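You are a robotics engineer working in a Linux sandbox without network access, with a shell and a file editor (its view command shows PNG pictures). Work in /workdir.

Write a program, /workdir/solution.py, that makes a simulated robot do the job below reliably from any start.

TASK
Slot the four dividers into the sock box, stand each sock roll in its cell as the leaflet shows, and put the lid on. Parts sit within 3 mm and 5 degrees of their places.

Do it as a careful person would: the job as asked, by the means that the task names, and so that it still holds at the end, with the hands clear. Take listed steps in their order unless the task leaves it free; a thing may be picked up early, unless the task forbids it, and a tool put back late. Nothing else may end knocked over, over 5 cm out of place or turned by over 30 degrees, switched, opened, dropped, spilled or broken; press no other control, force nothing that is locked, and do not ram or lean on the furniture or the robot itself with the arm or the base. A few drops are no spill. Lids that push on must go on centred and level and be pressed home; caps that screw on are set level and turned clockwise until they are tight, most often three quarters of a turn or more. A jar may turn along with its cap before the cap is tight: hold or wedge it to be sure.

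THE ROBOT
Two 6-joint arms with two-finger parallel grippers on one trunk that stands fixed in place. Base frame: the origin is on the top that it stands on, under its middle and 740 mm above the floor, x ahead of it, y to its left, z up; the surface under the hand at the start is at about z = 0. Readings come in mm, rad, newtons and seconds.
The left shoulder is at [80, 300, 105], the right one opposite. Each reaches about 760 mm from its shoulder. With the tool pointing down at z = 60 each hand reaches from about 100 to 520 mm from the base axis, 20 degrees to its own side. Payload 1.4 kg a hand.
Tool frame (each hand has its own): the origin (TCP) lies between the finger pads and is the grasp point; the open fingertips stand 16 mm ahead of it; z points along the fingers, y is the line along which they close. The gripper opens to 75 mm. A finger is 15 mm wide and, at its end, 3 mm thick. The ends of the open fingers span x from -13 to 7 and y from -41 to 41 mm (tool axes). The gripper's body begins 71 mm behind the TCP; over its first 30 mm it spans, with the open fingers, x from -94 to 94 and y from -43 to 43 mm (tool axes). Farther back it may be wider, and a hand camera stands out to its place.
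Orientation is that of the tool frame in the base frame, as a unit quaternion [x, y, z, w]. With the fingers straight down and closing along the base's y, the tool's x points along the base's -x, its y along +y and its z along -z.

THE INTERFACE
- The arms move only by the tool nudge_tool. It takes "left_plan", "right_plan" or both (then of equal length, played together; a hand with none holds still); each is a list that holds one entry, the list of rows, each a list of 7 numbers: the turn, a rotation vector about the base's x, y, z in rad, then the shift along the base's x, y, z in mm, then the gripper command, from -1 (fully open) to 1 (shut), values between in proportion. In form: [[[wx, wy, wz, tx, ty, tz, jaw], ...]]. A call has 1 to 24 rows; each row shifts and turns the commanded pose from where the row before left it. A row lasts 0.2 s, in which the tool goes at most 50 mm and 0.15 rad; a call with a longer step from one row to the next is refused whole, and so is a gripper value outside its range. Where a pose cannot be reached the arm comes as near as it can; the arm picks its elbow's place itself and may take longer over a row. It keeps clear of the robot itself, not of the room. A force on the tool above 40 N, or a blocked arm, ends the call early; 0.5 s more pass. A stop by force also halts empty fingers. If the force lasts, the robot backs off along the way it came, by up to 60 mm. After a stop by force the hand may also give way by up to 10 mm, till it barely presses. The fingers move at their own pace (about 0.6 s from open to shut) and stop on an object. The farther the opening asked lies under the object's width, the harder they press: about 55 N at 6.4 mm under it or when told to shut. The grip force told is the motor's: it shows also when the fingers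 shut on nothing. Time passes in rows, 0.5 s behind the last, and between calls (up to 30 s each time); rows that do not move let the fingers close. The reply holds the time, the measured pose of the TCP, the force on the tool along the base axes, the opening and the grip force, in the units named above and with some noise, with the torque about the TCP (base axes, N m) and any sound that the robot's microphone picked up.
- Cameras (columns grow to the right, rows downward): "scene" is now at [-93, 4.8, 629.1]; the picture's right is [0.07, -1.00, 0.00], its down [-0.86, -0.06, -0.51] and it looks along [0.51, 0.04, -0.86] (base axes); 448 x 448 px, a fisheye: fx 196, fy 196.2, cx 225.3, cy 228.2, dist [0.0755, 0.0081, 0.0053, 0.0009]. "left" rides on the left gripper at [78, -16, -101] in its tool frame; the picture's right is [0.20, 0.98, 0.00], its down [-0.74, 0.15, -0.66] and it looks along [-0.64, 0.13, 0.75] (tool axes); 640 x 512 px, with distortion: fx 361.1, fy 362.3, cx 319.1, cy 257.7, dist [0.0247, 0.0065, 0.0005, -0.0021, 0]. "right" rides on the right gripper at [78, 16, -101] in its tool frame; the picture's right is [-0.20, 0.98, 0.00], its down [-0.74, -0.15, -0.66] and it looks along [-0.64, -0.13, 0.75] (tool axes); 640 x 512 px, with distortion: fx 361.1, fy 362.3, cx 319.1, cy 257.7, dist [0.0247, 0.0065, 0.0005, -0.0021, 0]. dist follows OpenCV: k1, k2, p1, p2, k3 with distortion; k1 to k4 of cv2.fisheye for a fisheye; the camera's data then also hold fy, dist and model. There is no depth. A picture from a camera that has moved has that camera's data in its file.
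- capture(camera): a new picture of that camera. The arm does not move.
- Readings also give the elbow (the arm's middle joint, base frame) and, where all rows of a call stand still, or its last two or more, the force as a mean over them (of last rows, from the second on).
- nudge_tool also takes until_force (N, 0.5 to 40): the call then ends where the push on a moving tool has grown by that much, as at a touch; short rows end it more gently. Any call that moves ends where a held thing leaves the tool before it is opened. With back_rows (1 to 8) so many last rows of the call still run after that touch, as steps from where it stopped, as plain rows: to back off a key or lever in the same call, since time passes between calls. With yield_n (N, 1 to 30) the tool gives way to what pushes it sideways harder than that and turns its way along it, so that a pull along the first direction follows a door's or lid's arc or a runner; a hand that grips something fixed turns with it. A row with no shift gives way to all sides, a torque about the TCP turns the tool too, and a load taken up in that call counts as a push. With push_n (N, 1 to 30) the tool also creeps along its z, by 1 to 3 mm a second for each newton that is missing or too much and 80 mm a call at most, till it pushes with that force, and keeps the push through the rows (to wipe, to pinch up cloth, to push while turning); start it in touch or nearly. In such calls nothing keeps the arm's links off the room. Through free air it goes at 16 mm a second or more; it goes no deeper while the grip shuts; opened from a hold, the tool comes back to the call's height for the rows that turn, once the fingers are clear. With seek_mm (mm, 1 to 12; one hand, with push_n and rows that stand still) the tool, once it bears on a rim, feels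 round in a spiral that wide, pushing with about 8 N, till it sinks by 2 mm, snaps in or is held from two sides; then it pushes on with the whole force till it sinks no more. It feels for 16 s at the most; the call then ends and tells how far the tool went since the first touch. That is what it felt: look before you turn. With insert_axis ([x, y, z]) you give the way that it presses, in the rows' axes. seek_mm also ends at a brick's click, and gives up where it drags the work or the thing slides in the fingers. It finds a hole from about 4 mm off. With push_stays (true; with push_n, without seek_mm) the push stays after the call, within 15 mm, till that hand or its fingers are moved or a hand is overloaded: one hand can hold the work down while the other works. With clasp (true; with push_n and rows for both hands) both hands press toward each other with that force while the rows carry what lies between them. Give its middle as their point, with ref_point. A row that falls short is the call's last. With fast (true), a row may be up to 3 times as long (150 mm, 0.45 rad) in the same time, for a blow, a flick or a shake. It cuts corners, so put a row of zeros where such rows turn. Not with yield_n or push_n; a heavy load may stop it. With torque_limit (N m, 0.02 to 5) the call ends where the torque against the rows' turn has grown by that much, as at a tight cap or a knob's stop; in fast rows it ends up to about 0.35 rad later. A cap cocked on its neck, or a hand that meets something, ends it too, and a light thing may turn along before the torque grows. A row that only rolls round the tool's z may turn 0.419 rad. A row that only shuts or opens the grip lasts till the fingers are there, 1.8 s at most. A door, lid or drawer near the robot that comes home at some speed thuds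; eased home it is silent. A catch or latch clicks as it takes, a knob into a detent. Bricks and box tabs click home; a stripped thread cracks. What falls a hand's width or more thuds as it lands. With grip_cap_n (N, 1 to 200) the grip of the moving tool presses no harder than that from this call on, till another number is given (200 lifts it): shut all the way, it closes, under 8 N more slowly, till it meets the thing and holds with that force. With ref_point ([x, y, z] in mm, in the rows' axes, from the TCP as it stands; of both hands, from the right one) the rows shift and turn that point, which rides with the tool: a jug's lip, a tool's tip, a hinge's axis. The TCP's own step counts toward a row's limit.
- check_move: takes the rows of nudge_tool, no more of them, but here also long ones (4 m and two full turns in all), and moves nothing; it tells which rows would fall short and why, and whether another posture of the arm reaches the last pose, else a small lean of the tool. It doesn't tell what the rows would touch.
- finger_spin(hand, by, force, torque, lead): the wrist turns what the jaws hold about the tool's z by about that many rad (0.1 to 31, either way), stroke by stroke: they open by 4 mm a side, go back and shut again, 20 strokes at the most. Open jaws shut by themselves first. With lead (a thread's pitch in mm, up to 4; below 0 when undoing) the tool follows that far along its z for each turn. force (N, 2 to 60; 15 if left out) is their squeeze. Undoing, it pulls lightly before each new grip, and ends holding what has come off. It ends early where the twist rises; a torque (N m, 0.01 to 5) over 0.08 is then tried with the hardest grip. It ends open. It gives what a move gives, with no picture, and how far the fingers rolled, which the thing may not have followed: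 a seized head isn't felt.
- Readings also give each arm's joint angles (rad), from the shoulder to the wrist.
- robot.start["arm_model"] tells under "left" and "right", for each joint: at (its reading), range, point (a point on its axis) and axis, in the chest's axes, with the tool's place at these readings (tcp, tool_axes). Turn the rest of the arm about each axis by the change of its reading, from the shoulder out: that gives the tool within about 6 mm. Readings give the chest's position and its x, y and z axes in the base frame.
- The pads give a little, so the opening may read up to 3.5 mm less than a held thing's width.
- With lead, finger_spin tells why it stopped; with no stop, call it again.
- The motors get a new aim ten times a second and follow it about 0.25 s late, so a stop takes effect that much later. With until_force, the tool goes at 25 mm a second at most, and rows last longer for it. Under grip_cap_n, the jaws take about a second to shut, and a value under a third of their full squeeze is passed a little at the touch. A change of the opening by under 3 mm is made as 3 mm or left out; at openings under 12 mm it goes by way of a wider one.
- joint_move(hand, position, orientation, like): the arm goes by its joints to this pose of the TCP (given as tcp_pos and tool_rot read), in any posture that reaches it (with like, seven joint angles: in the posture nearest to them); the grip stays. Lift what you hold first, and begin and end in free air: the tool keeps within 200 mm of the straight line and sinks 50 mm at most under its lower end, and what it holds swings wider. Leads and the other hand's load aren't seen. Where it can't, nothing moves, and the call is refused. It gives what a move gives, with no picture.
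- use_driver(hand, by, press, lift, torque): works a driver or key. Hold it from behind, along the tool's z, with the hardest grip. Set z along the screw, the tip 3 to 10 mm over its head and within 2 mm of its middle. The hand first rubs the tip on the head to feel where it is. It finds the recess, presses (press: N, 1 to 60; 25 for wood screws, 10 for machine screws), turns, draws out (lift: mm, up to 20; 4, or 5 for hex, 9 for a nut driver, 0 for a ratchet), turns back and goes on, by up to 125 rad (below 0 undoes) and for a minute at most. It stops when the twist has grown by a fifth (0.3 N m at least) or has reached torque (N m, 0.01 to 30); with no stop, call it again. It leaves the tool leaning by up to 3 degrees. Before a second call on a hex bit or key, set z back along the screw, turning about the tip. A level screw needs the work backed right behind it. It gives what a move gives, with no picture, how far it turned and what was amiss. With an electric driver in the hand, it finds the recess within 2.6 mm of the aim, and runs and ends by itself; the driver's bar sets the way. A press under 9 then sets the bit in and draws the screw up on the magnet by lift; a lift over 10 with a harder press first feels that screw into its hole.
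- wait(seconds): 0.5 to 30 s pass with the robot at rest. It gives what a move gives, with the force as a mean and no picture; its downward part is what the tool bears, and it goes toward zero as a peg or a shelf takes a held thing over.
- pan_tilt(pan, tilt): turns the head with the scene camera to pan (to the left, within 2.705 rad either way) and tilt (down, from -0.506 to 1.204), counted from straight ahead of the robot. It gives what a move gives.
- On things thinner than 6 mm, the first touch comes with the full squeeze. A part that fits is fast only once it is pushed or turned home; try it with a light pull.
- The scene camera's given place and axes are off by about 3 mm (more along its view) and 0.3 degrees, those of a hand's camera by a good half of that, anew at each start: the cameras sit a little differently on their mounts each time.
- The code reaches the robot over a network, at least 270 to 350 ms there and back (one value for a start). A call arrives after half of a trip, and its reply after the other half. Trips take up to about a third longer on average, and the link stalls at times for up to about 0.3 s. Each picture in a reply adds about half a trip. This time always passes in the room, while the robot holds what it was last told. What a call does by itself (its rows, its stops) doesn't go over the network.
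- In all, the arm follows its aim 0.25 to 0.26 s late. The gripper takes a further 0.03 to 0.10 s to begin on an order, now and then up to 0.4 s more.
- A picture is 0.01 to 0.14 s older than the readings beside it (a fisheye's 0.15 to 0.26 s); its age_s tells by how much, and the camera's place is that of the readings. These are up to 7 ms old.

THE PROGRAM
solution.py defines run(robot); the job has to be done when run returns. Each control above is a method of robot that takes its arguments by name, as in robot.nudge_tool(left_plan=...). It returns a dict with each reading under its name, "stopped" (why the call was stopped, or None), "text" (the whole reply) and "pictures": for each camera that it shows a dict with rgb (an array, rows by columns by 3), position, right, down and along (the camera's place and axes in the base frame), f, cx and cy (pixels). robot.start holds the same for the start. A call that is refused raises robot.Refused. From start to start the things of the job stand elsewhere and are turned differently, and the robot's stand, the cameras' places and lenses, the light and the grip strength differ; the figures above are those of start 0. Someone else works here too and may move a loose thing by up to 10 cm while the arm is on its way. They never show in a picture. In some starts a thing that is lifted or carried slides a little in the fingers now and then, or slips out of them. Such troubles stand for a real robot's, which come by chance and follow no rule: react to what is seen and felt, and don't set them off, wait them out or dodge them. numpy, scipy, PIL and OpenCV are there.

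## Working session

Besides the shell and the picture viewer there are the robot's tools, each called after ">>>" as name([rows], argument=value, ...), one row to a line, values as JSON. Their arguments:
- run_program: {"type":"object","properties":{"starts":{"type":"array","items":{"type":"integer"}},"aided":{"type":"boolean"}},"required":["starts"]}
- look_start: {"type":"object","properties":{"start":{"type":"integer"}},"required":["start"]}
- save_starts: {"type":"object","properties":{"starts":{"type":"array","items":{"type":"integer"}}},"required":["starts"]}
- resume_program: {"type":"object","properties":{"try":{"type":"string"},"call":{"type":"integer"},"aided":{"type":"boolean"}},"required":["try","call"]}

Start 0 reads:
t: 0.0
left_tcp_pos: [399.8, 297.0, 129.9]
left_tool_rot: [-0.004, 1.0, -0.004, 0.004]
left_wrist_force: [-0.6, 0.3, -0.2]
left_wrist_torque: [0.01, -0.03, 0.0]
left_width: 75.0
left_grip_force: 0.1
left_joint angles: [0.005, 0.433, 0.0, 1.274, 1.426, 1.564, 0.014]
left_elbow: [191.1, 298.9, 345.1]
right_tcp_pos: [399.5, -297.8, 130.9]
right_tool_rot: [-0.004, 1.0, 0.004, 0.004]
right_wrist_force: [-1.2, 0.7, -0.7]
right_wrist_torque: [0.05, -0.02, 0.03]
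right_width: 75.0
right_grip_force: 0.1
right_joint angles: [0.003, 0.433, 0.0, 1.272, 1.429, 1.564, -0.007]
right_elbow: [191.1, -300.1, 344.9]
chest position: [-0.1, 0.2, 105.2]
chest axes: [[1.0, 0.0, 0.0], [0.0, 1.0, 0.0], [0.0, 0.0, 1.0]]
head pan, tilt: [0.072, 1.038]
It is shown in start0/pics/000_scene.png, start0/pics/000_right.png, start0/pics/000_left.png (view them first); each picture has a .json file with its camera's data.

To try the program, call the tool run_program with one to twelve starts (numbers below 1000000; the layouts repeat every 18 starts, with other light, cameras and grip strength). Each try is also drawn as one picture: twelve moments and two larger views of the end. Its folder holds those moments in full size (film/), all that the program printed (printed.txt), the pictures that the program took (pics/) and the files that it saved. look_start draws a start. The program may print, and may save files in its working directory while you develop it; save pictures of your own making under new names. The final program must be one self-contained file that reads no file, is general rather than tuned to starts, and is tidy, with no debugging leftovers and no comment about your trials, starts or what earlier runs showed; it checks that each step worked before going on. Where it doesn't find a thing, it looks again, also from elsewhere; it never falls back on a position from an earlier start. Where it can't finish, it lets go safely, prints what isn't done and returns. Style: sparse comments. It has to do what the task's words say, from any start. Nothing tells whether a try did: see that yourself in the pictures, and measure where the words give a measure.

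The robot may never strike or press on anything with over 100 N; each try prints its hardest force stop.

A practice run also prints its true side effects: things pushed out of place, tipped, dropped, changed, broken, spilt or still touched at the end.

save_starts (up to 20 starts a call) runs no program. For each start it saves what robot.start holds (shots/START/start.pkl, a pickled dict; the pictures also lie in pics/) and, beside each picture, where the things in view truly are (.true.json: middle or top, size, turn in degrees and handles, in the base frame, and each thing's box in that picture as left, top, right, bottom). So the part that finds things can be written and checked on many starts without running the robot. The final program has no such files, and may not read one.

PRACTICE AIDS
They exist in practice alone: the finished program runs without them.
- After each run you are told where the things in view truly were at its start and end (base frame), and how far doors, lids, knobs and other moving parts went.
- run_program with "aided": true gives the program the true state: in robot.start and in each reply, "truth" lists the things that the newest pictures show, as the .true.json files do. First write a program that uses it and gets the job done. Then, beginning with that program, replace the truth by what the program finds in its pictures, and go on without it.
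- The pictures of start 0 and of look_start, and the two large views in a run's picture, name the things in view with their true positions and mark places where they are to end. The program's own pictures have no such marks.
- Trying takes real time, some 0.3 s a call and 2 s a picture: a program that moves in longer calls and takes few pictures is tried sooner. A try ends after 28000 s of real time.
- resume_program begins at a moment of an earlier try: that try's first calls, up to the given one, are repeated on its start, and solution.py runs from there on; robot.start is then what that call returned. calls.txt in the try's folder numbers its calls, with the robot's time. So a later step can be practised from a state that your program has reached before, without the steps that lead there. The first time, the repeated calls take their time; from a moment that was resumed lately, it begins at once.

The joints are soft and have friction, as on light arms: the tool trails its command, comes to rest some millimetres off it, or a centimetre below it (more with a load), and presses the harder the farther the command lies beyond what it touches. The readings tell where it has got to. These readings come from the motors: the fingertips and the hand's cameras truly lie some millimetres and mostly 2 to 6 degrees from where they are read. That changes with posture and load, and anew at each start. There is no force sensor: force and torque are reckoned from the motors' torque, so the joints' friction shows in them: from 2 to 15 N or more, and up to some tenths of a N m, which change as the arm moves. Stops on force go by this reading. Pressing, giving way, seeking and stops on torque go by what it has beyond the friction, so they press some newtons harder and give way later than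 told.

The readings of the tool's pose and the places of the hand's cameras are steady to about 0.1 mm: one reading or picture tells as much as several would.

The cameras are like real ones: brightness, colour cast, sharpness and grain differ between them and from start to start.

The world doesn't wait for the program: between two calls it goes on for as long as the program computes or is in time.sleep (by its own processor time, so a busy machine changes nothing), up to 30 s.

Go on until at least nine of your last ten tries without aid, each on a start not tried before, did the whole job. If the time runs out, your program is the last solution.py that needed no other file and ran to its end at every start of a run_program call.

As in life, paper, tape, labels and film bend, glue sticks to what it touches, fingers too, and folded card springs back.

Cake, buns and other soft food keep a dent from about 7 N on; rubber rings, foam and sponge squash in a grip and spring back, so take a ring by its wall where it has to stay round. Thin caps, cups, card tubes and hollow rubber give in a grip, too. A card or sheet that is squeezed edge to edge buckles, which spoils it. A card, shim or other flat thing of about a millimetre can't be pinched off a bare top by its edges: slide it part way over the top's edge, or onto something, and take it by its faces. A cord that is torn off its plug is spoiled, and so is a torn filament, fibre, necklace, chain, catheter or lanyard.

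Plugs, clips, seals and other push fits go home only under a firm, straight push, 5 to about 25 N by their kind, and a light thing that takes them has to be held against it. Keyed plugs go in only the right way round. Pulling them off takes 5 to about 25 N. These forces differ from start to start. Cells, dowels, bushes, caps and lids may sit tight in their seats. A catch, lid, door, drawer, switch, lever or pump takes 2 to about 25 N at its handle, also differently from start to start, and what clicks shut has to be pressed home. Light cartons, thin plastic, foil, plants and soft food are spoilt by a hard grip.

```bash
cd /workdir; ls -laR . | head -50; cat start0/pics/*.json; nproc; free -g; python3 -c "import cv2, scipy, numpy; print(cv2.__version__, scipy.__version__, numpy.__version__)"
```

```text
.:
total 16
drwxr-xr-x  4 agent agent 4096 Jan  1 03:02 .
drwxr-xr-x 22 root  root  4096 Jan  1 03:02 ..
drwxr-xr-x  2 agent agent 4096 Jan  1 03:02 pics
drwxr-xr-x  3 agent agent 4096 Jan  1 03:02 start0

./pics:
total 8
drwxr-xr-x 2 agent agent 4096 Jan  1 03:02 .
drwxr-xr-x 4 agent agent 4096 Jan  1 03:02 ..

./start0:
total 12
drwxr-xr-x 3 agent agent 4096 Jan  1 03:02 .
drwxr-xr-x 4 agent agent 4096 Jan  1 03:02 ..
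drwxr-xr-x 2 agent agent 4096 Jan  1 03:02 pics

./start0/pics:
total 1040
drwxr-xr-x 2 agent agent   4096 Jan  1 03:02 .
drwxr-xr-x 3 agent agent   4096 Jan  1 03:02 ..
-rw-r--r-- 1 agent agent    274 Jan  1  1970 000_left.json
-rw-r--r-- 1 agent agent 334232 Jan  1  1970 000_left.png
-rw-r--r-- 1 agent agent    275 Jan  1  1970 000_right.json
-rw-r--r-- 1 agent agent 420847 Jan  1  1970 000_right.png
-rw-r--r-- 1 agent agent    266 Jan  1  1970 000_scene.json
-rw-r--r-- 1 agent agent 283437 Jan  1  1970 000_scene.png
{"position": [321.4, 280.4, 230.1], "right": [-0.2124, 0.9772, -0.0087], "down": [0.7308, 0.1648, 0.6623], "along": [0.6486, 0.1343, -0.7492], "f": 361.1, "cx": 319.1, "cy": 257.7, "fy": 362.3, "dist": [0.0247, 0.0065, 0.0005, -0.0021, 0], "model": "radial", "age_s": 0.079}{"position": [321.3, -283.3, 231.4], "right": [0.1926, 0.9813, 0.0091], "down": [0.7345, -0.1503, 0.6618], "along": [0.6508, -0.1208, -0.7496], "f": 361.1, "cx": 319.1, "cy": 257.7, "fy": 362.3, "dist": [0.0247, 0.0065, 0.0005, -0.0021, 0], "model": "radial", "age_s": 0.084}{"position": [-93.0, 4.8, 629.1], "right": [0.072, -0.9974, 0.0], "down": [-0.8595, -0.0621, -0.5073], "along": [0.506, 0.0365, -0.8618], "f": 196.0, "cx": 225.3, "cy": 228.2, "fy": 196.2, "dist": [0.0755, 0.0081, 0.0053, 0.0009], "model": "fisheye", "age_s": 0.204}2
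               total        used        free      shared  buff/cache   available
Mem:               3           0           3           0           0           3
Swap:              0           0           0
4.12.0 1.16.1 2.3.5
```

View /workdir/start0/pics/000_scene.png

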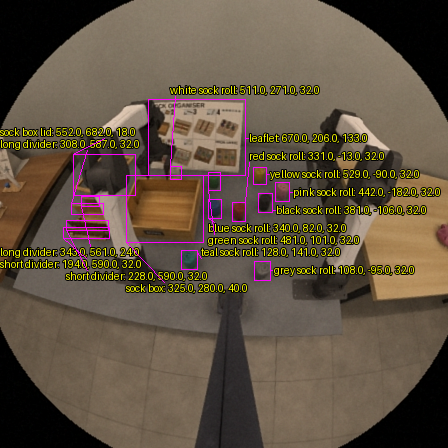

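View /workdir/start0/pics/000_right.png

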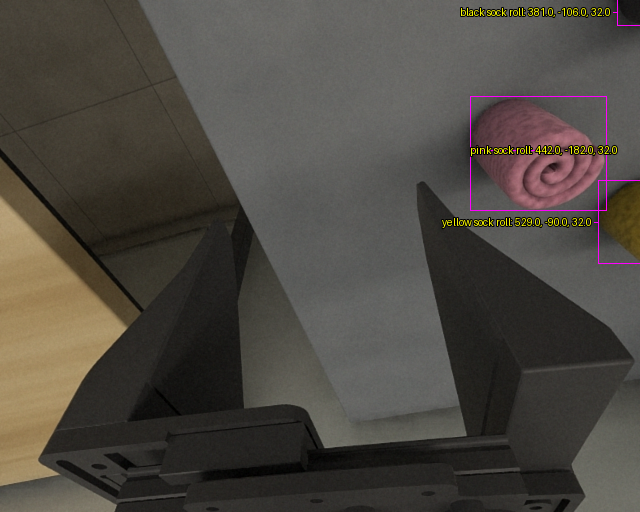

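View /workdir/start0/pics/000_left.png

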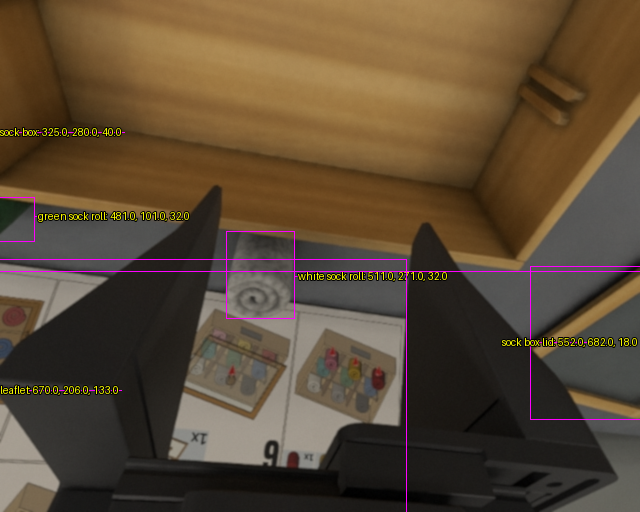

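>>> save_starts(starts=[0,1,2,3,4,5,6,7,8,9,10,11,12,13,14,15,16,17])

```text
shots/0: start.pkl, pics/000_scene.true.json, pics/000_right.true.json, pics/000_left.true.json
shots/1: start.pkl, pics/000_scene.true.json, pics/000_right.true.json, pics/000_left.true.json
shots/2: start.pkl, pics/000_scene.true.json, pics/000_right.true.json, pics/000_left.true.json
shots/3: start.pkl, pics/000_scene.true.json, pics/000_right.true.json, pics/000_left.true.json
shots/4: start.pkl, pics/000_scene.true.json, pics/000_right.true.json, pics/000_left.true.json
shots/5: start.pkl, pics/000_scene.true.json, pics/000_right.true.json, pics/000_left.true.json
shots/6: start.pkl, pics/000_scene.true.json, pics/000_right.true.json, pics/000_left.true.json
shots/7: start.pkl, pics/000_scene.true.json, pics/000_right.true.json, pics/000_left.true.json
shots/8: start.pkl, pics/000_scene.true.json, pics/000_right.true.json, pics/000_left.true.json
shots/9: start.pkl, pics/000_scene.true.json, pics/000_right.true.json, pics/000_left.true.json
shots/10: start.pkl, pics/000_scene.true.json, pics/000_right.true.json, pics/000_left.true.json
shots/11: start.pkl, pics/000_scene.true.json, pics/000_right.true.json, pics/000_left.true.json
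shots/12: start.pkl, pics/000_scene.true.json, pics/000_right.true.json, pics/000_left.true.json
shots/13: start.pkl, pics/000_scene.true.json, pics/000_right.true.json, pics/000_left.true.json
shots/14: start.pkl, pics/000_scene.true.json, pics/000_right.true.json, pics/000_left.true.json
shots/15: start.pkl, pics/000_scene.true.json, pics/000_right.true.json, pics/000_left.true.json
shots/16: start.pkl, pics/000_scene.true.json, pics/000_right.true.json, pics/000_left.true.json
shots/17: start.pkl, pics/000_scene.true.json, pics/000_right.true.json, pics/000_left.true.json
```

>>> look_start(start=1)

```text
t: 0.0
left_tcp_pos: [399.6, 296.1, 130.2]
left_tool_rot: [-0.005, 1.0, -0.004, 0.004]
left_wrist_force: [-1.6, -0.2, -0.3]
left_wrist_torque: [-0.03, 0.01, -0.01]
left_width: 75.0
left_grip_force: 0.1
left_joint angles: [0.005, 0.435, 0.0, 1.272, 1.428, 1.562, 0.014]
left_elbow: [191.0, 299.0, 345.0]
right_tcp_pos: [399.7, -297.1, 130.6]
right_tool_rot: [0.004, 1.0, 0.004, 0.004]
right_wrist_force: [-0.2, -0.5, -0.1]
right_wrist_torque: [0.01, 0.0, 0.0]
right_width: 75.0
right_grip_force: 0.1
right_joint angles: [0.003, 0.433, 0.0, 1.271, 1.429, 1.564, 0.012]
right_elbow: [191.0, -300.0, 345.1]
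chest position: [0.1, -0.2, 104.9]
chest axes: [[1.0, 0.0, 0.0], [0.0, 1.0, 0.0], [0.0, 0.0, 1.0]]
head pan, tilt: [0.033, 0.766]
pictures: runs/002_start1/pics/000_scene.png, runs/002_start1/pics/000_right.png, runs/002_start1/pics/000_left.png
```

```bash
cd /workdir; ls shots/0 shots/0/pics; python3 -c "
import json,pickle
d=json.load(open('shots/0/pics/000_scene.true.json'))
print(json.dumps(d)[:6000])
s=pickle.load(open('shots/0/start.pkl','rb'))
for k,v in s.items():
    if k=='pictures':
        for c,p in v.items(): print(c,{a:(b if a!='rgb' else b.shape) for a,b in p.items()})
    else: print(k,':',v)
"
```

```text
shots/0:
pics
start.pkl

shots/0/pics:
000_left.json
000_left.png
000_left.true.json
000_right.json
000_right.png
000_right.true.json
000_scene.json
000_scene.png
000_scene.true.json
{"time_s": 0.0, "things": [{"name": "long divider", "centre": [343.0, 561.0, 24.0], "size": [258.0, 4.0, 48.0], "yaw": -97.0, "tilt": 0, "foot_top_z": [0.0, 48.0], "box": [81, 196, 99, 206]}, {"name": "short divider", "centre": [194.0, 590.0, 32.0], "size": [216.0, 4.0, 48.0], "yaw": -90.0, "tilt": 0, "foot_top_z": [8.0, 56.0], "box": [63, 227, 109, 238]}, {"name": "long divider", "centre": [308.0, 587.0, 32.0], "size": [258.0, 4.0, 48.0], "yaw": -90.0, "tilt": 0, "foot_top_z": [8.0, 56.0], "box": [71, 203, 103, 214]}, {"name": "short divider", "centre": [228.0, 590.0, 32.0], "size": [216.0, 4.0, 48.0], "yaw": -90.0, "tilt": 0, "foot_top_z": [8.0, 56.0], "box": [66, 220, 108, 230]}, {"name": "black sock roll", "centre": [381.0, -106.0, 32.0], "size": [48.0, 48.0, 64.0], "yaw": 164.0, "tilt": 0, "foot_top_z": [0.0, 64.0], "box": [258, 193, 272, 212]}, {"name": "grey sock roll", "centre": [108.0, -95.0, 32.0], "size": [48.0, 48.0, 64.0], "yaw": -12.0, "tilt": 0, "foot_top_z":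 [0.0, 64.0], "box": [254, 261, 270, 280]}, {"name": "white sock roll", "centre": [511.0, 271.0, 32.0], "size": [48.0, 48.0, 64.0], "yaw": 48.0, "tilt": 0, "foot_top_z": [0.0, 64.0], "box": [170, 166, 181, 179]}, {"name": "blue sock roll", "centre": [340.0, 82.0, 32.0], "size": [48.0, 48.0, 64.0], "yaw": 107.0, "tilt": 0, "foot_top_z": [0.0, 64.0], "box": [208, 199, 221, 218]}, {"name": "green sock roll", "centre": [481.0, 101.0, 32.0], "size": [48.0, 48.0, 64.0], "yaw": -173.0, "tilt": 0, "foot_top_z": [0.0, 64.0], "box": [208, 172, 220, 190]}, {"name": "teal sock roll", "centre": [128.0, 141.0, 32.0], "size": [48.0, 48.0, 64.0], "yaw": 153.0, "tilt": 0, "foot_top_z": [0.0, 64.0], "box": [181, 250, 197, 269]}, {"name": "red sock roll", "centre": [331.0, -13.0, 32.0], "size": [48.0, 48.0, 64.0], "yaw": 38.0, "tilt": 0, "foot_top_z": [0.0, 64.0], "box": [232, 202, 245, 221]}, {"name": "yellow sock roll", "centre": [529.0, -90.0, 32.0], "size": [48.0, 48.0, 64.0], "yaw": 135.0, "tilt": 0, "foot_top_z": [0.0, 64.0], "box": [253, 167, 266, 184]}, {"name": "pink sock roll", "centre": [442.0, -182.0, 32.0], "size": [48.0, 48.0, 64.0], "yaw": -91.0, "tilt": 0, "foot_top_z": [0.0, 64.0], "box": [275, 182, 289, 201]}, {"name": "sock box lid", "centre": [552.0, 682.0, 18.0], "size": [274.0, 232.0, 35.0], "yaw": -12.0, "tilt": 0, "foot_top_z": [0.0, 35.0], "box": [73, 154, 135, 195]}, {"name": "sock box", "centre": [325.0, 280.0, 40.0], "size": [274.0, 232.0, 80.0], "yaw": -90.0, "tilt": 0, "foot_top_z": [0.0, 80.0], "box": [126, 175, 203, 242]}, {"name": "leaflet", "centre": [670.0, 206.0, 133.0], "size": [420.0, 193.0, 265.0], "yaw": -92.0, "tilt": 0, "foot_top_z": [0.0, 265.0], "box": [148, 99, 245, 175]}]}
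stopped : None
text : t: 0.0
left_tcp_pos: [399.8, 297.0, 129.9]
left_tool_rot: [-0.004, 1.0, -0.004, 0.004]
left_wrist_force: [-0.6, 0.3, -0.2]
left_wrist_torque: [0.01, -0.03, 0.0]
left_width: 75.0
left_grip_force: 0.1
left_joint angles: [0.005, 0.433, 0.0, 1.274, 1.426, 1.564, 0.014]
left_elbow: [191.1, 298.9, 345.1]
right_tcp_pos: [399.5, -297.8, 130.9]
right_tool_rot: [-0.004, 1.0, 0.004, 0.004]
right_wrist_force: [-1.2, 0.7, -0.7]
right_wrist_torque: [0.05, -0.02, 0.03]
right_width: 75.0
right_grip_force: 0.1
right_joint angles: [0.003, 0.433, 0.0, 1.272, 1.429, 1.564, -0.007]
right_elbow: [191.1, -300.1, 344.9]
chest position: [-0.1, 0.2, 105.2]
chest axes: [[1.0, 0.0, 0.0], [0.0, 1.0, 0.0], [0.0, 0.0, 1.0]]
head pan, tilt: [0.072, 1.038]
t : 0.0
left_tcp_pos : [399.8, 297.0, 129.9]
left_tool_rot : [-0.004, 1.0, -0.004, 0.004]
left_wrist_force : [-0.6, 0.3, -0.2]
left_wrist_torque : [0.01, -0.03, 0.0]
left_width : 75.0
left_grip_force : 0.1
left_joint angles : [0.005, 0.433, 0.0, 1.274, 1.426, 1.564, 0.014]
left_elbow : [191.1, 298.9, 345.1]
right_tcp_pos : [399.5, -297.8, 130.9]
right_tool_rot : [-0.004, 1.0, 0.004, 0.004]
right_wrist_force : [-1.2, 0.7, -0.7]
right_wrist_torque : [0.05, -0.02, 0.03]
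right_width : 75.0
right_grip_force : 0.1
right_joint angles : [0.003, 0.433, 0.0, 1.272, 1.429, 1.564, -0.007]
right_elbow : [191.1, -300.1, 344.9]
chest position : [-0.1, 0.2, 105.2]
chest axes : [[1.0, 0.0, 0.0], [0.0, 1.0, 0.0], [0.0, 0.0, 1.0]]
head pan, tilt : [0.072, 1.038]
scene {'position': array([-93. ,   4.8, 629.1]), 'right': array([ 0.072 , -0.9974,  0.    ]), 'down': array([-0.8595, -0.0621, -0.5073]), 'along': array([ 0.506 ,  0.0365, -0.8618]), 'f': 196.0, 'cx': 225.3, 'cy': 228.2, 'fy': 196.2, 'dist': array([0.0755, 0.0081, 0.0053, 0.0009]), 'model': 'fisheye', 'age_s': 0.204, 'rgb': (448, 448, 3)}
right {'position': array([ 321.3, -283.3,  231.4]), 'right': array([0.1926, 0.9813, 0.0091]), 'down': array([ 0.7345, -0.1503,  0.6618]), 'along': array([ 0.6508, -0.1208, -0.7496]), 'f': 361.1, 'cx': 319.1, 'cy': 257.7, 'fy': 362.3, 'dist': array([ 0.0247,  0.0065,  0.0005, -0.0021,  0.    ]), 'model': 'radial', 'age_s': 0.084, 'rgb': (512, 640, 3)}
left {'position': array([321.4, 280.4, 230.1]), 'right': array([-0.2124,  0.9772, -0.0087]), 'down': array([0.7308, 0.1648, 0.6623]), 'along': array([ 0.6486,  0.1343, -0.7492]), 'f': 361.1, 'cx': 319.1, 'cy': 257.7, 'fy': 362.3, 'dist': array([ 0.0247,  0.0065,  0.0005, -0.0021,  0.    ]), 'model': 'radial', 'age_s': 0.079, 'rgb': (512, 640, 3)}
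arm_model : {'left': {'at': [0.00436, 0.43354, 0.0, 1.27374, 1.42506, 1.56347, 0.01361], 'range': [[-2.58309, 3.01942], [-1.53589, 2.05949], [0.0, 0.0], [0.03491, 3.05433], [-1.53589, 1.53589], [0.03491, 3.10669], [-2.05949, 2.05949]], 'point': [[60.0, 300.0, -40.9], [80.0, 299.9, 0.0], [80.0, 299.9, 0.0], [190.9, 299.4, 239.6], [441.8, 298.3, 265.7], [482.0, 298.1, 192.1], [442.8, 298.0, 156.4]], 'axis': [[0.0, 0.0, -1.0], [0.0045, 1.0, 0.0], [0.0, 0.0, 0.0], [0.0045, 1.0, 0.0], [0.0045, 1.0, 0.0], [1.0, -0.0044, 0.0092], [-0.0092, 0.0074, 0.9999]], 'slides': [False, False, False, False, False, False, False], 'tcp': [400.0, 296.7, 25.0], 'tool_axes': [[-0.9999, -0.0092, -0.0091], [-0.0091, 0.9999, -0.0075], [0.0092, -0.0074, -0.9999]]}, 'right': {'at': [0.00349, 0.43319, 0.0, 1.27147, 1.42855, 1.56364, -0.00611], 'range': [[-2.58309, 3.01942], [-1.53589, 2.05949], [0.0, 0.0], [0.03491, 3.05433], [-1.53589, 1.53589], [0.03491, 3.10669], [-2.05949, 2.05949]], 'point': [[60.0, -300.0, -40.9], [80.0, -299.9, 0.0], [80.0, -299.9, 0.0], [190.8, -299.5, 239.7], [441.6, -298.7, 266.4], [481.7, -298.5, 192.7], [442.5, -298.4, 157.1]], 'axis': [[0.0, 0.0, 1.0], [-0.0034, 1.0, 0.0], [0.0, 0.0, 0.0], [-0.0034, 1.0, 0.0], [-0.0034, 1.0, 0.0], [-1.0, -0.0034, -0.0083], [0.0083, 0.0071, -0.9999]], 'slides': [False, False, False, False, False, False, False], 'tcp': [399.6, -297.9, 25.8], 'tool_axes': [[-0.9999, -0.0096, -0.0084], [-0.0097, 0.9999, 0.0071], [0.0083, 0.0071, -0.9999]]}}
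```

```bash
cd /workdir; python3 -c "
import cv2,numpy as np
ims=[cv2.imread(f'shots/{i}/pics/000_scene.png') for i in range(18)]
for k in range(2):
    rows=[np.hstack(ims[k*9+r*3:k*9+r*3+3]) for r in range(3)]
    cv2.imwrite(f'pics/all{k}.png',np.vstack(rows))
"
```

```text
(no output)
```

View /workdir/pics/all0.png

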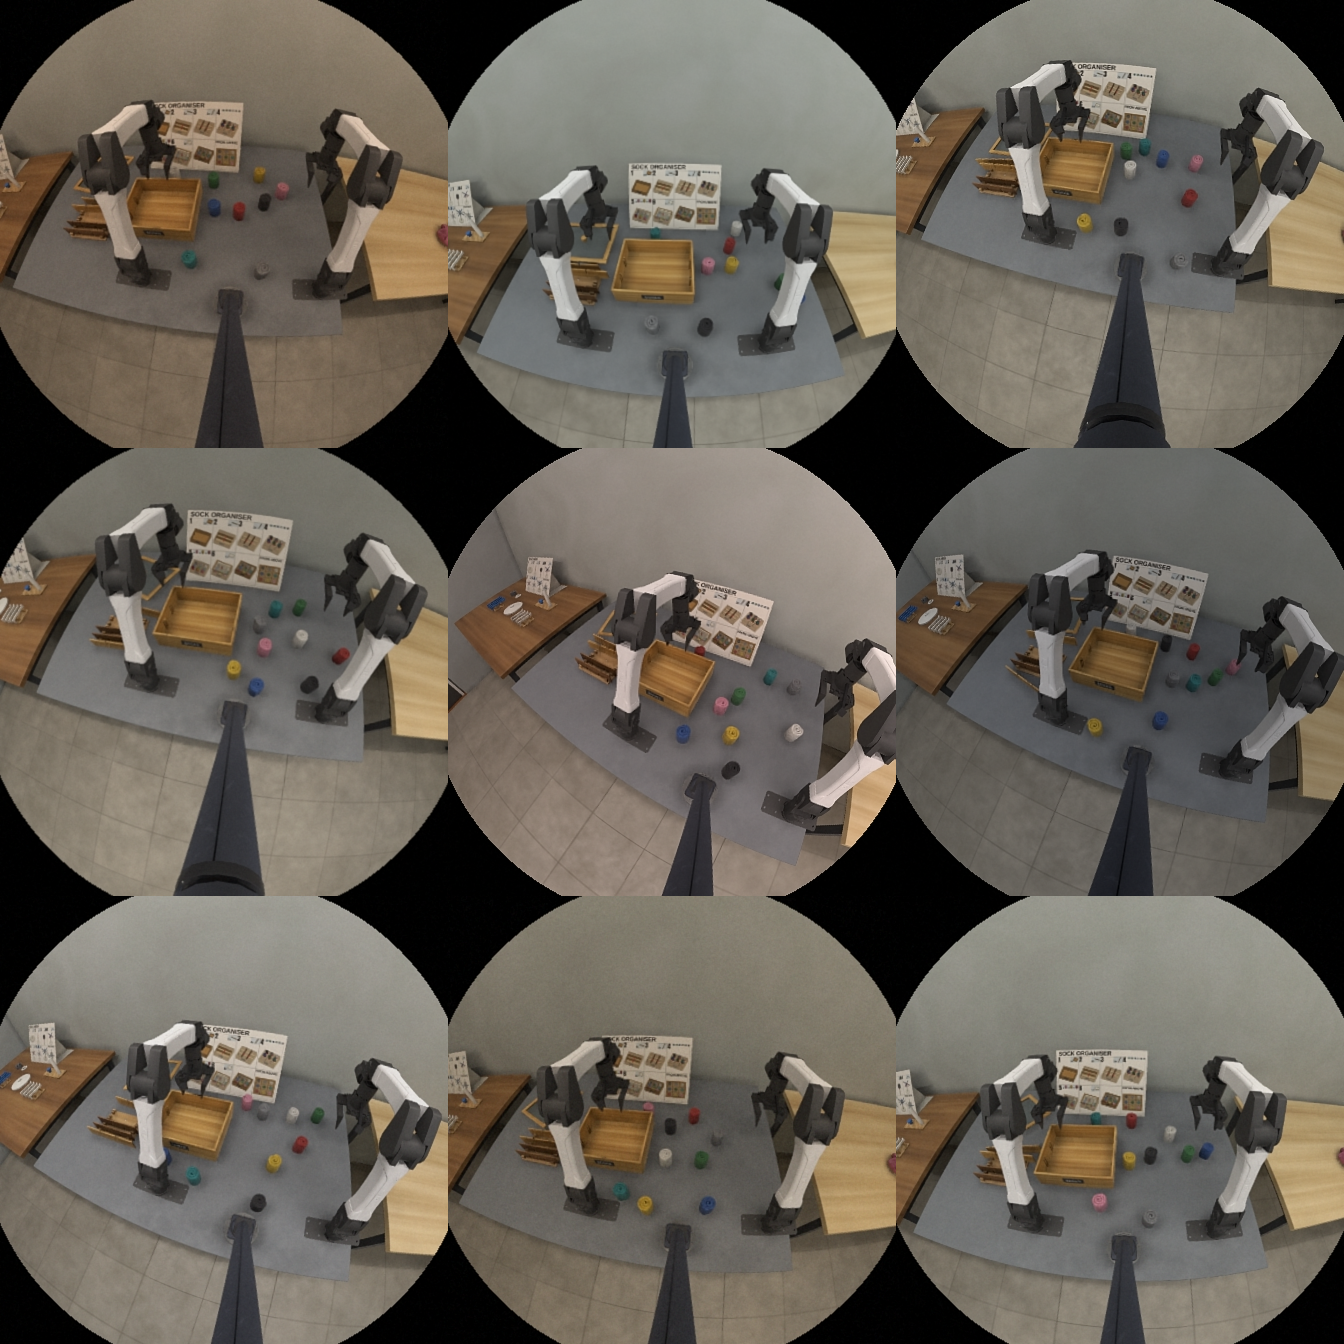

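View /workdir/pics/all1.png

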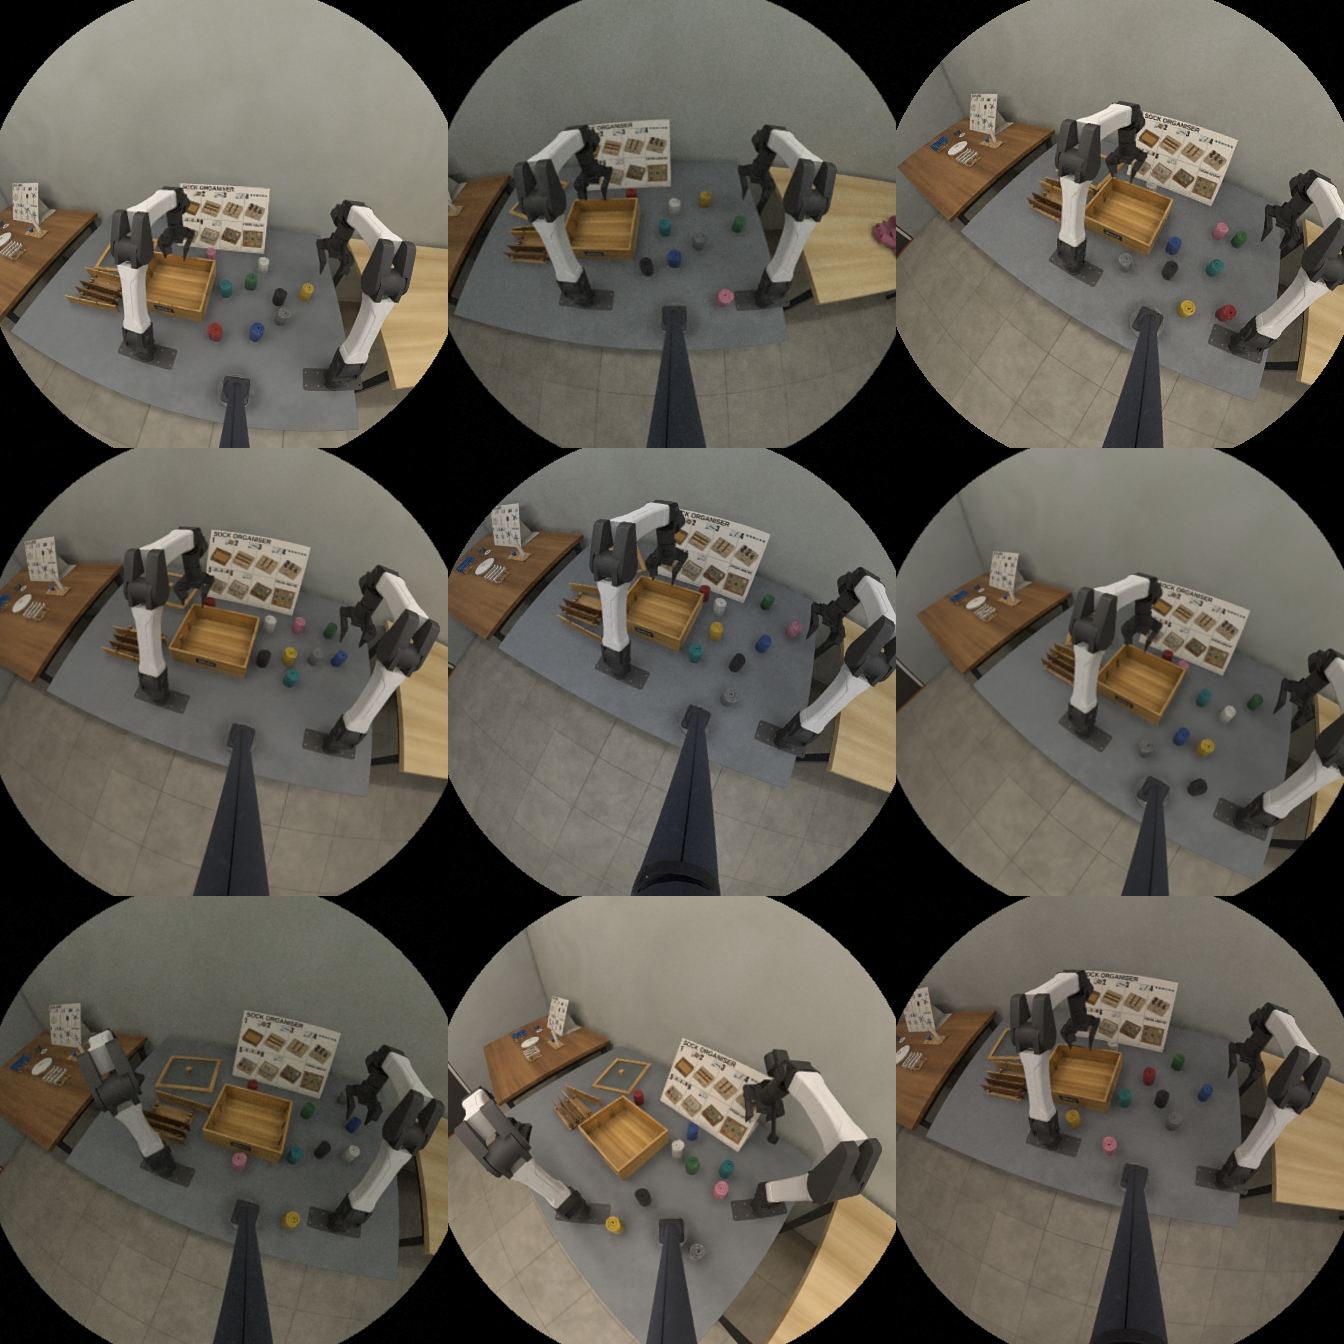

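```bash
cd /workdir; python3 -c "
import json,pickle,glob
for i in range(18):
    T={}
    s=pickle.load(open(f'shots/{i}/start.pkl','rb'))
    print('==',i,'L',s['left_tcp_pos'],s['left_tool_rot'],'R',s['right_tcp_pos'],s['right_tool_rot'],s['text'].split('\n')[-1])
    for c in ['scene','left','right']:
        for t in json.load(open(f'shots/{i}/pics/000_{c}.true.json'))['things']:
            T[(t['name'],tuple(t['centre']))]=t
    so=[]
    for k in sorted(T):
        t=T[k]
        if 'roll' in k[0]: so.append('%s(%d,%d)'%(k[0].split()[0],*t['centre'][:2]))
        else: print('  ',t['name'],[int(v) for v in t['centre']],[int(v) for v in t['size']],t['yaw'],t['tilt'] or '', {a:b for a,b in t.items() if a not in ['name','centre','size','yaw','tilt','box','foot_top_z']} or '')
    print('  ',' '.join(so))
"
```

```text
== 0 L [399.8, 297.0, 129.9] [-0.004, 1.0, -0.004, 0.004] R [399.5, -297.8, 130.9] [-0.004, 1.0, 0.004, 0.004] head pan, tilt: [0.072, 1.038]
   leaflet [670, 206, 133] [420, 193, 265] -92.0  
   long divider [308, 587, 32] [258, 4, 48] -90.0  
   long divider [343, 561, 24] [258, 4, 48] -97.0  
   short divider [194, 590, 32] [216, 4, 48] -90.0  
   short divider [228, 590, 32] [216, 4, 48] -90.0  
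   sock box [325, 280, 40] [274, 232, 80] -90.0  
   sock box lid [552, 682, 18] [274, 232, 35] -12.0  
   black(381,-106) blue(340,82) green(481,101) grey(108,-95) pink(442,-182) red(331,-13) teal(128,141) white(511,271) yellow(529,-90)
== 1 L [399.6, 296.1, 130.2] [-0.005, 1.0, -0.004, 0.004] R [399.7, -297.1, 130.6] [0.004, 1.0, 0.004, 0.004] head pan, tilt: [0.033, 0.766]
   leaflet [678, 22, 133] [420, 193, 265] -90.0  
   long divider [296, 390, 32] [258, 4, 48] -90.0  
   long divider [324, 433, 24] [258, 4, 48] -89.0  
   short divider [194, 390, 32] [216, 4, 48] -90.0  
   short divider [228, 390, 32] [216, 4, 48] -90.0  
   sock box [325, 80, 40] [274, 232, 80] -90.0  
   sock box lid [481, 429, 18] [274, 232, 35] -91.0  
   black(116,-93) blue(194,-439) green(276,-404) grey(119,73) pink(349,-117) red(455,-216) teal(507,100) white(563,-268) yellow(357,-210)
== 2 L [399.2, 296.5, 120.5] [-0.005, 1.0, -0.004, 0.004] R [399.8, -296.9, 130.7] [0.004, 1.0, 0.003, 0.004] head pan, tilt: [0.192, 1.194]
   leaflet [665, 238, 133] [420, 193, 265] -90.0  
   long divider [296, 590, 32] [258, 4, 48] -90.0  
   long divider [329, 642, 24] [258, 4, 48] -87.0  
   short divider [194, 590, 32] [216, 4, 48] -90.0  
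   short divider [228, 590, 32] [216, 4, 48] -90.0  
   sock box [325, 280, 40] [274, 232, 80] -90.0  
   sock box lid [498, 611, 18] [274, 232, 35] 85.0  
   black(126,54) blue(440,-52) green(454,94) grey(48,-146) pink(452,-188) red(283,-167) teal(488,24) white(360,61) yellow(114,172)
== 3 L [399.8, 296.1, 130.4] [-0.003, 1.0, -0.005, 0.004] R [399.3, -296.6, 130.8] [0.004, 1.0, 0.003, 0.004] head pan, tilt: [0.182, 1.201]
   leaflet [659, 101, 133] [420, 193, 265] -89.0  
   long divider [169, 473, 24] [258, 4, 48] -90.0  
   long divider [347, 468, 24] [258, 4, 48] -99.0  
   short divider [194, 490, 32] [216, 4, 48] -90.0  
   short divider [228, 490, 32] [216, 4, 48] -90.0  
   sock box [325, 180, 40] [274, 232, 80] -90.0  
   sock box lid [568, 528, 18] [274, 232, 35] -112.0  
   black(142,-233) blue(100,-55) green(467,-193) grey(340,-40) pink(249,-66) red(275,-359) teal(432,-93) white(313,-194) yellow(143,26)
== 4 L [399.4, 296.6, 131.2] [-0.004, 1.0, -0.004, 0.004] R [399.7, -297.0, 131.2] [0.004, 1.0, 0.004, 0.004] head pan, tilt: [0.504, 0.892]
   leaflet [654, 217, 133] [420, 193, 265] -88.0  
   long divider [316, 610, 24] [258, 4, 48] -88.0  
   long divider [351, 619, 24] [258, 4, 48] -94.0  
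   short divider [194, 590, 32] [216, 4, 48] -90.0  
   short divider [228, 590, 32] [216, 4, 48] -90.0  
   sock box [325, 280, 40] [274, 232, 80] -90.0  
   sock box lid [550, 676, 18] [274, 232, 35] -71.0  
   black(95,-62) blue(132,126) green(363,11) grey(527,-201) pink(290,53) red(494,232) teal(526,-89) white(313,-228) yellow(199,-17)
== 5 L [399.2, 296.6, 132.9] [-0.005, 1.0, -0.004, 0.003] R [397.2, -296.6, 133.9] [0.004, 1.0, 0.004, -0.001] head pan, tilt: [0.328, 0.993]
   leaflet [674, 120, 133] [420, 193, 265] -90.0  
   long divider [132, 479, 24] [258, 4, 48] -103.0  
   long divider [373, 509, 24] [258, 4, 48] -86.0  
   short divider [194, 490, 32] [216, 4, 48] -90.0  
   short divider [228, 490, 32] [216, 4, 48] -90.0  
   sock box [325, 180, 40] [274, 232, 80] -90.0  
   sock box lid [556, 549, 18] [274, 232, 35] 10.0  
   black(490,12) blue(146,-34) green(383,-206) grey(324,-44) pink(463,-284) red(484,-106) teal(331,-125) white(512,174) yellow(59,156)
== 6 L [399.7, 297.1, 123.3] [-0.004, 1.0, -0.003, 0.004] R [399.5, -296.8, 122.7] [0.004, 1.0, 0.004, 0.004] head pan, tilt: [0.284, 0.918]
   leaflet [647, 192, 133] [420, 193, 265] -88.0  
   long divider [169, 593, 24] [258, 4, 48] -90.0  
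   long divider [351, 567, 24] [258, 4, 48] -95.0  
   short divider [194, 590, 32] [216, 4, 48] -90.0  
   short divider [228, 590, 32] [216, 4, 48] -90.0  
   sock box [325, 280, 40] [274, 232, 80] -90.0  
   sock box lid [592, 621, 18] [274, 232, 35] -176.0  
   black(94,-31) blue(160,319) green(516,-214) grey(463,20) pink(497,97) red(343,-145) teal(120,193) white(477,-101) yellow(240,-54)
== 7 L [399.5, 296.6, 122.7] [-0.003, 1.0, -0.004, 0.003] R [400.0, -296.3, 111.2] [0.004, 1.0, 0.005, 0.004] head pan, tilt: [0.101, 0.876]
   leaflet [674, 220, 133] [420, 193, 265] -90.0  
   long divider [262, 590, 32] [258, 4, 48] -90.0  
   long divider [309, 568, 32] [258, 4, 48] -90.0  
   short divider [194, 590, 32] [216, 4, 48] -90.0  
   short divider [228, 590, 32] [216, 4, 48] -90.0  
   sock box [325, 280, 40] [274, 232, 80] -90.0  
   sock box lid [522, 713, 18] [274, 232, 35] 158.0  
   black(413,71) blue(106,-84) green(272,-56) grey(378,-121) pink(491,173) red(479,-24) teal(119,194) white(265,67) yellow(86,106)
== 8 L [399.6, 296.3, 114.6] [-0.004, 1.0, -0.005, 0.004] R [399.6, -296.8, 130.8] [0.004, 1.0, 0.004, 0.004] head pan, tilt: [0.042, 0.815]
   leaflet [675, 129, 133] [420, 193, 265] -91.0  
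   long divider [296, 490, 32] [258, 4, 48] -90.0  
   long divider [338, 477, 24] [258, 4, 48] -84.0  
   short divider [194, 490, 32] [216, 4, 48] -90.0  
   short divider [228, 490, 32] [216, 4, 48] -90.0  
   sock box [325, 180, 40] [274, 232, 80] -90.0  
   sock box lid [550, 552, 18] [274, 232, 35] 140.0  
   black(336,-89) blue(357,-320) green(345,-240) grey(95,-78) pink(143,84) red(515,-17) teal(515,141) white(442,-179) yellow(306,-9)
== 9 L [399.9, 296.3, 113.0] [-0.005, 1.0, -0.005, 0.004] R [399.1, -296.3, 130.5] [0.004, 1.0, 0.005, 0.003] head pan, tilt: [0.169, 0.661]
   leaflet [675, 159, 133] [420, 193, 265] -88.0  
   long divider [157, 593, 24] [258, 4, 48] -84.0  
   long divider [296, 589, 32] [258, 4, 48] -90.0  
   short divider [194, 590, 32] [216, 4, 48] -90.0  
   short divider [228, 590, 32] [216, 4, 48] -90.0  
   sock box [325, 280, 40] [274, 232, 80] -90.0  
   sock box lid [459, 595, 18] [274, 232, 35] -83.0  
   black(338,-117) blue(191,-43) green(391,-8) grey(256,-130) pink(504,179) red(167,89) teal(347,85) white(483,-50) yellow(370,-226)
== 10 L [399.3, 296.6, 130.3] [-0.005, 1.0, -0.004, 0.004] R [399.8, -297.1, 130.6] [0.004, 1.0, 0.003, 0.004] head pan, tilt: [0.0, 0.972]
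   leaflet [675, 229, 133] [420, 193, 265] -88.0  
   long divider [296, 590, 32] [258, 4, 48] -90.0  
   long divider [330, 601, 24] [258, 4, 48] -84.0  
   short divider [194, 590, 32] [216, 4, 48] -90.0  
   short divider [228, 590, 32] [216, 4, 48] -90.0  
   sock box [325, 280, 40] [274, 232, 80] -90.0  
   sock box lid [536, 694, 18] [274, 232, 35] 162.0  
   black(172,91) blue(200,-3) green(348,-252) grey(272,-90) pink(63,-155) red(497,181) teal(332,36) white(435,-2) yellow(474,-131)
== 11 L [399.4, 297.1, 135.3] [-0.004, 1.0, -0.004, 0.004] R [399.5, -296.3, 125.6] [0.005, 1.0, 0.005, 0.004] head pan, tilt: [0.494, 0.981]
   leaflet [659, 146, 133] [420, 193, 265] -90.0  
   long divider [296, 540, 32] [258, 4, 48] -90.0  
   long divider [346, 539, 24] [258, 4, 48] -84.0  
   short divider [194, 540, 32] [216, 4, 48] -90.0  
   short divider [228, 540, 32] [216, 4, 48] -90.0  
   sock box [325, 230, 40] [274, 232, 80] -90.0  
   sock box lid [524, 545, 18] [274, 232, 35] 85.0  
   black(185,2) blue(276,24) green(426,-205) grey(143,143) pink(425,-120) red(127,-218) teal(264,-136) white(492,205) yellow(86,-90)
== 12 L [399.4, 296.7, 119.8] [-0.003, 1.0, -0.004, 0.004] R [399.5, -296.7, 130.6] [0.005, 1.0, 0.004, 0.004] head pan, tilt: [0.291, 1.107]
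   leaflet [674, 120, 133] [420, 193, 265] -90.0  
   long divider [157, 491, 24] [258, 4, 48] -92.0  
   long divider [262, 490, 32] [258, 4, 48] -90.0  
   short divider [194, 490, 32] [216, 4, 48] -90.0  
   short divider [228, 490, 32] [216, 4, 48] -90.0  
   sock box [325, 180, 40] [274, 232, 80] -90.0  
   sock box lid [590, 507, 18] [274, 232, 35] 84.0  
   black(293,-5) blue(386,-300) green(521,-259) grey(362,-195) pink(494,-117) red(498,267) teal(246,-116) white(464,2) yellow(329,-96)
== 13 L [399.8, 296.5, 129.9] [-0.003, 1.0, -0.004, 0.004] R [399.6, -296.9, 130.8] [0.004, 1.0, 0.003, 0.003] head pan, tilt: [0.421, 1.201]
   leaflet [648, 196, 133] [420, 193, 265] -91.0  
   long divider [138, 542, 24] [258, 4, 48] -95.0  
   long divider [334, 623, 24] [258, 4, 48] -84.0  
   short divider [194, 590, 32] [216, 4, 48] -90.0  
   short divider [228, 590, 32] [216, 4, 48] -90.0  
   sock box [325, 280, 40] [274, 232, 80] -90.0  
   sock box lid [578, 638, 18] [274, 232, 35] -139.0  
   black(237,-58) blue(360,-131) green(581,-108) grey(111,-71) pink(490,-241) red(492,152) teal(212,85) white(446,74) yellow(328,50)
== 14 L [398.1, 296.5, 131.7] [-0.004, 1.0, -0.004, 0.001] R [399.9, -296.5, 130.7] [0.004, 1.0, 0.004, 0.004] head pan, tilt: [0.576, 0.902]
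   leaflet [660, 157, 133] [420, 193, 265] -87.0  
   long divider [262, 540, 32] [258, 4, 48] -90.0  
   long divider [304, 535, 32] [258, 4, 48] -85.0  
   short divider [194, 540, 32] [216, 4, 48] -90.0  
   short divider [228, 540, 32] [216, 4, 48] -90.0  
   sock box [325, 230, 40] [274, 232, 80] -90.0  
   sock box lid [517, 628, 18] [274, 232, 35] 34.0  
   black(76,-110) blue(201,4) green(487,-216) grey(108,81) pink(482,115) red(503,192) teal(387,-12) white(369,-121) yellow(204,-86)
== 15 L [192.6, 522.4, 124.1] [-0.004, 1.0, -0.001, -0.005] R [399.2, -297.1, 130.7] [0.005, 1.0, 0.004, 0.003] head pan, tilt: [0.344, 0.979]
   leaflet [674, 20, 133] [420, 193, 265] -90.0  
   long divider [157, 405, 24] [258, 4, 48] -86.0  
   long divider [336, 369, 24] [258, 4, 48] -91.0  
   short divider [194, 390, 32] [216, 4, 48] -90.0  
   short divider [228, 390, 32] [216, 4, 48] -90.0  
   sock box [325, 80, 40] [274, 232, 80] -90.0  
   sock box lid [527, 430, 18] [274, 232, 35] 100.0  
   black(296,-205) blue(460,-338) green(460,-131) grey(606,-298) pink(159,70) red(503,113) teal(243,-108) white(316,-321) yellow(26,-136)
== 16 L [194.4, 521.0, 137.3] [-0.005, 1.0, -0.001, -0.006] R [308.2, -296.4, 180.9] [0.003, 0.968, 0.005, 0.25] head pan, tilt: [-0.04, 0.894]
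   leaflet [498, -180, 133] [420, 193, 265] -134.0  
   long divider [532, 444, 32] [258, 4, 48] -135.0  
   long divider [613, 428, 24] [258, 4, 48] -119.0  
   short divider [484, 492, 32] [216, 4, 48] -135.0  
   short divider [508, 468, 32] [216, 4, 48] -135.0  
   sock box [357, 180, 40] [274, 232, 80] -135.0  
   sock box lid [783, 250, 18] [274, 232, 35] -20.0  
   black(108,87) blue(364,-90) green(221,-79) grey(-61,-71) pink(123,-160) red(565,136) teal(201,-198) white(288,-30) yellow(20,169)
== 17 L [400.0, 296.7, 117.5] [-0.003, 1.0, -0.004, 0.004] R [399.0, -296.7, 130.8] [0.004, 1.0, 0.004, 0.003] head pan, tilt: [0.243, 1.141]
   leaflet [667, 194, 133] [420, 193, 265] -92.0  
   long divider [262, 580, 32] [258, 4, 48] -90.0  
   long divider [327, 594, 24] [258, 4, 48] -91.0  
   short divider [194, 590, 32] [216, 4, 48] -90.0  
   short divider [228, 590, 32] [216, 4, 48] -90.0  
   sock box [325, 280, 40] [274, 232, 80] -90.0  
   sock box lid [490, 688, 18] [274, 232, 35] -83.0  
   black(296,-39) blue(370,-199) green(493,-82) grey(218,-90) pink(80,97) red(385,24) teal(267,93) white(502,199) yellow(145,239)
```

```bash
mkdir -p /workdir/dev && cd /workdir && cat > dev/kin.py <<'EOF'
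import numpy as np
from scipy.spatial.transform import Rotation as Rot


def unit(v):
    v = np.asarray(v, float)
    return v / np.linalg.norm(v)


def rv(v):
    return Rot.from_rotvec(np.asarray(v, float)).as_matrix()


def rotvec(R):
    return Rot.from_matrix(R).as_rotvec()


DOWN = np.diag([-1.0, 1.0, -1.0])


def tool_rot(yaw, lean=0.0):
    """Fingers down, turned by yaw about z; lean tips them forward."""
    return rv([0, 0, yaw]) @ rv([0, -lean, 0]) @ DOWN


class Kin:
    def __init__(self, model, chest):
        k = [0, 1, 3, 4, 5, 6]
        self.at = np.array(model['at'])[k]
        self.lo, self.hi = np.array(model['range'])[k].T
        self.pt = np.array(model['point'])[k] + chest
        self.ax = np.array([unit(model['axis'][i]) for i in k])
        self.p0 = np.array(model['tcp']) + chest
        self.R0 = Rot.from_matrix(np.array(model['tool_axes']).T).as_matrix()
        self.K = np.array([[[0, -a[2], a[1]], [a[2], 0, -a[0]], [-a[1], a[0], 0]] for a in self.ax])

    def fk(self, q, full=False):
        R, t = np.eye(3), np.zeros(3)
        P, A = [], []
        for i in range(6):
            P.append(R @ self.pt[i] + t)
            A.append(R @ self.ax[i])
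            d = q[i] - self.at[i]
            Ri = np.eye(3) + np.sin(d) * self.K[i] + (1 - np.cos(d)) * self.K[i] @ self.K[i]
            t = t + R @ (self.pt[i] - Ri @ self.pt[i])
            R = R @ Ri
        p, R = R @ self.p0 + t, R @ self.R0
        return (p, R, np.array(P), np.array(A)) if full else (p, R)

    def ik(self, p, R, q=None):
        q = np.array(self.at if q is None else q, float)
        for _ in range(60):
            pc, Rc, P, A = self.fk(q, True)
            e = np.r_[(p - pc) / 200, rotvec(R @ Rc.T)]
            if np.abs(e).max() < 2e-4:
                break
            J = np.r_[np.cross(A, pc - P).T / 200, A.T]
            dq = J.T @ np.linalg.solve(J @ J.T + 1e-3 * np.eye(6), e)
            q += dq * min(1, 0.4 / max(np.abs(dq).max(), 1e-9))
        ok = np.abs(e).max() < 3e-3
        margin = min((q - self.lo).min(), (self.hi - q).min()) if ok else -9
        return q, margin
EOF
cat > dev/reach.py <<'EOF'
import sys,pickle; sys.path.insert(0,'/workdir/dev')
from kin import *
s=pickle.load(open('/workdir/shots/0/start.pkl','rb'))
K=Kin(s['arm_model']['left'],np.array([0,0,105.]))
print(K.fk(K.at))
for lean in [0,15,30]:
  print('lean',lean,'max z by radius from arm base')
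  out=[]
  for r in range(60,700,40):
    zs=[z for z in range(0,500,10) if K.ik(np.array([60+r,300,z]),tool_rot(0,np.radians(lean)))[1]>0]
    out.append((r,(min(zs),max(zs)) if zs else None))
  print(out)
EOF
python3 dev/reach.py
```

```text
(array([400. , 296.7, 130. ]), array([[-0.99991627, -0.00911622,  0.0091844 ],
       [-0.0091844 ,  0.99993038, -0.00740851],
       [-0.00911622, -0.00749224, -0.99993038]]))
lean 0 max z by radius from arm base
[(60, (0, 120)), (100, (0, 140)), (140, (0, 160)), (180, (0, 170)), (220, (0, 180)), (260, (0, 170)), (300, (0, 160)), (340, (0, 150)), (380, (0, 120)), (420, (0, 90)), (460, (0, 30)), (500, None), (540, None), (580, None), (620, None), (660, None)]
lean 15 max z by radius from arm base
[(60, (0, 140)), (100, (0, 180)), (140, (0, 200)), (180, (0, 220)), (220, (0, 230)), (260, (0, 230)), (300, (0, 230)), (340, (0, 220)), (380, (0, 210)), (420, (0, 180)), (460, (0, 150)), (500, (0, 90)), (540, None), (580, None), (620, None), (660, None)]
lean 30 max z by radius from arm base
[(60, (10, 170)), (100, (0, 220)), (140, (0, 260)), (180, (0, 280)), (220, (0, 290)), (260, (0, 300)), (300, (0, 300)), (340, (0, 300)), (380, (0, 290)), (420, (0, 270)), (460, (0, 240)), (500, (0, 200)), (540, (0, 150)), (580, (0, 70)), (620, None), (660, None)]
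```

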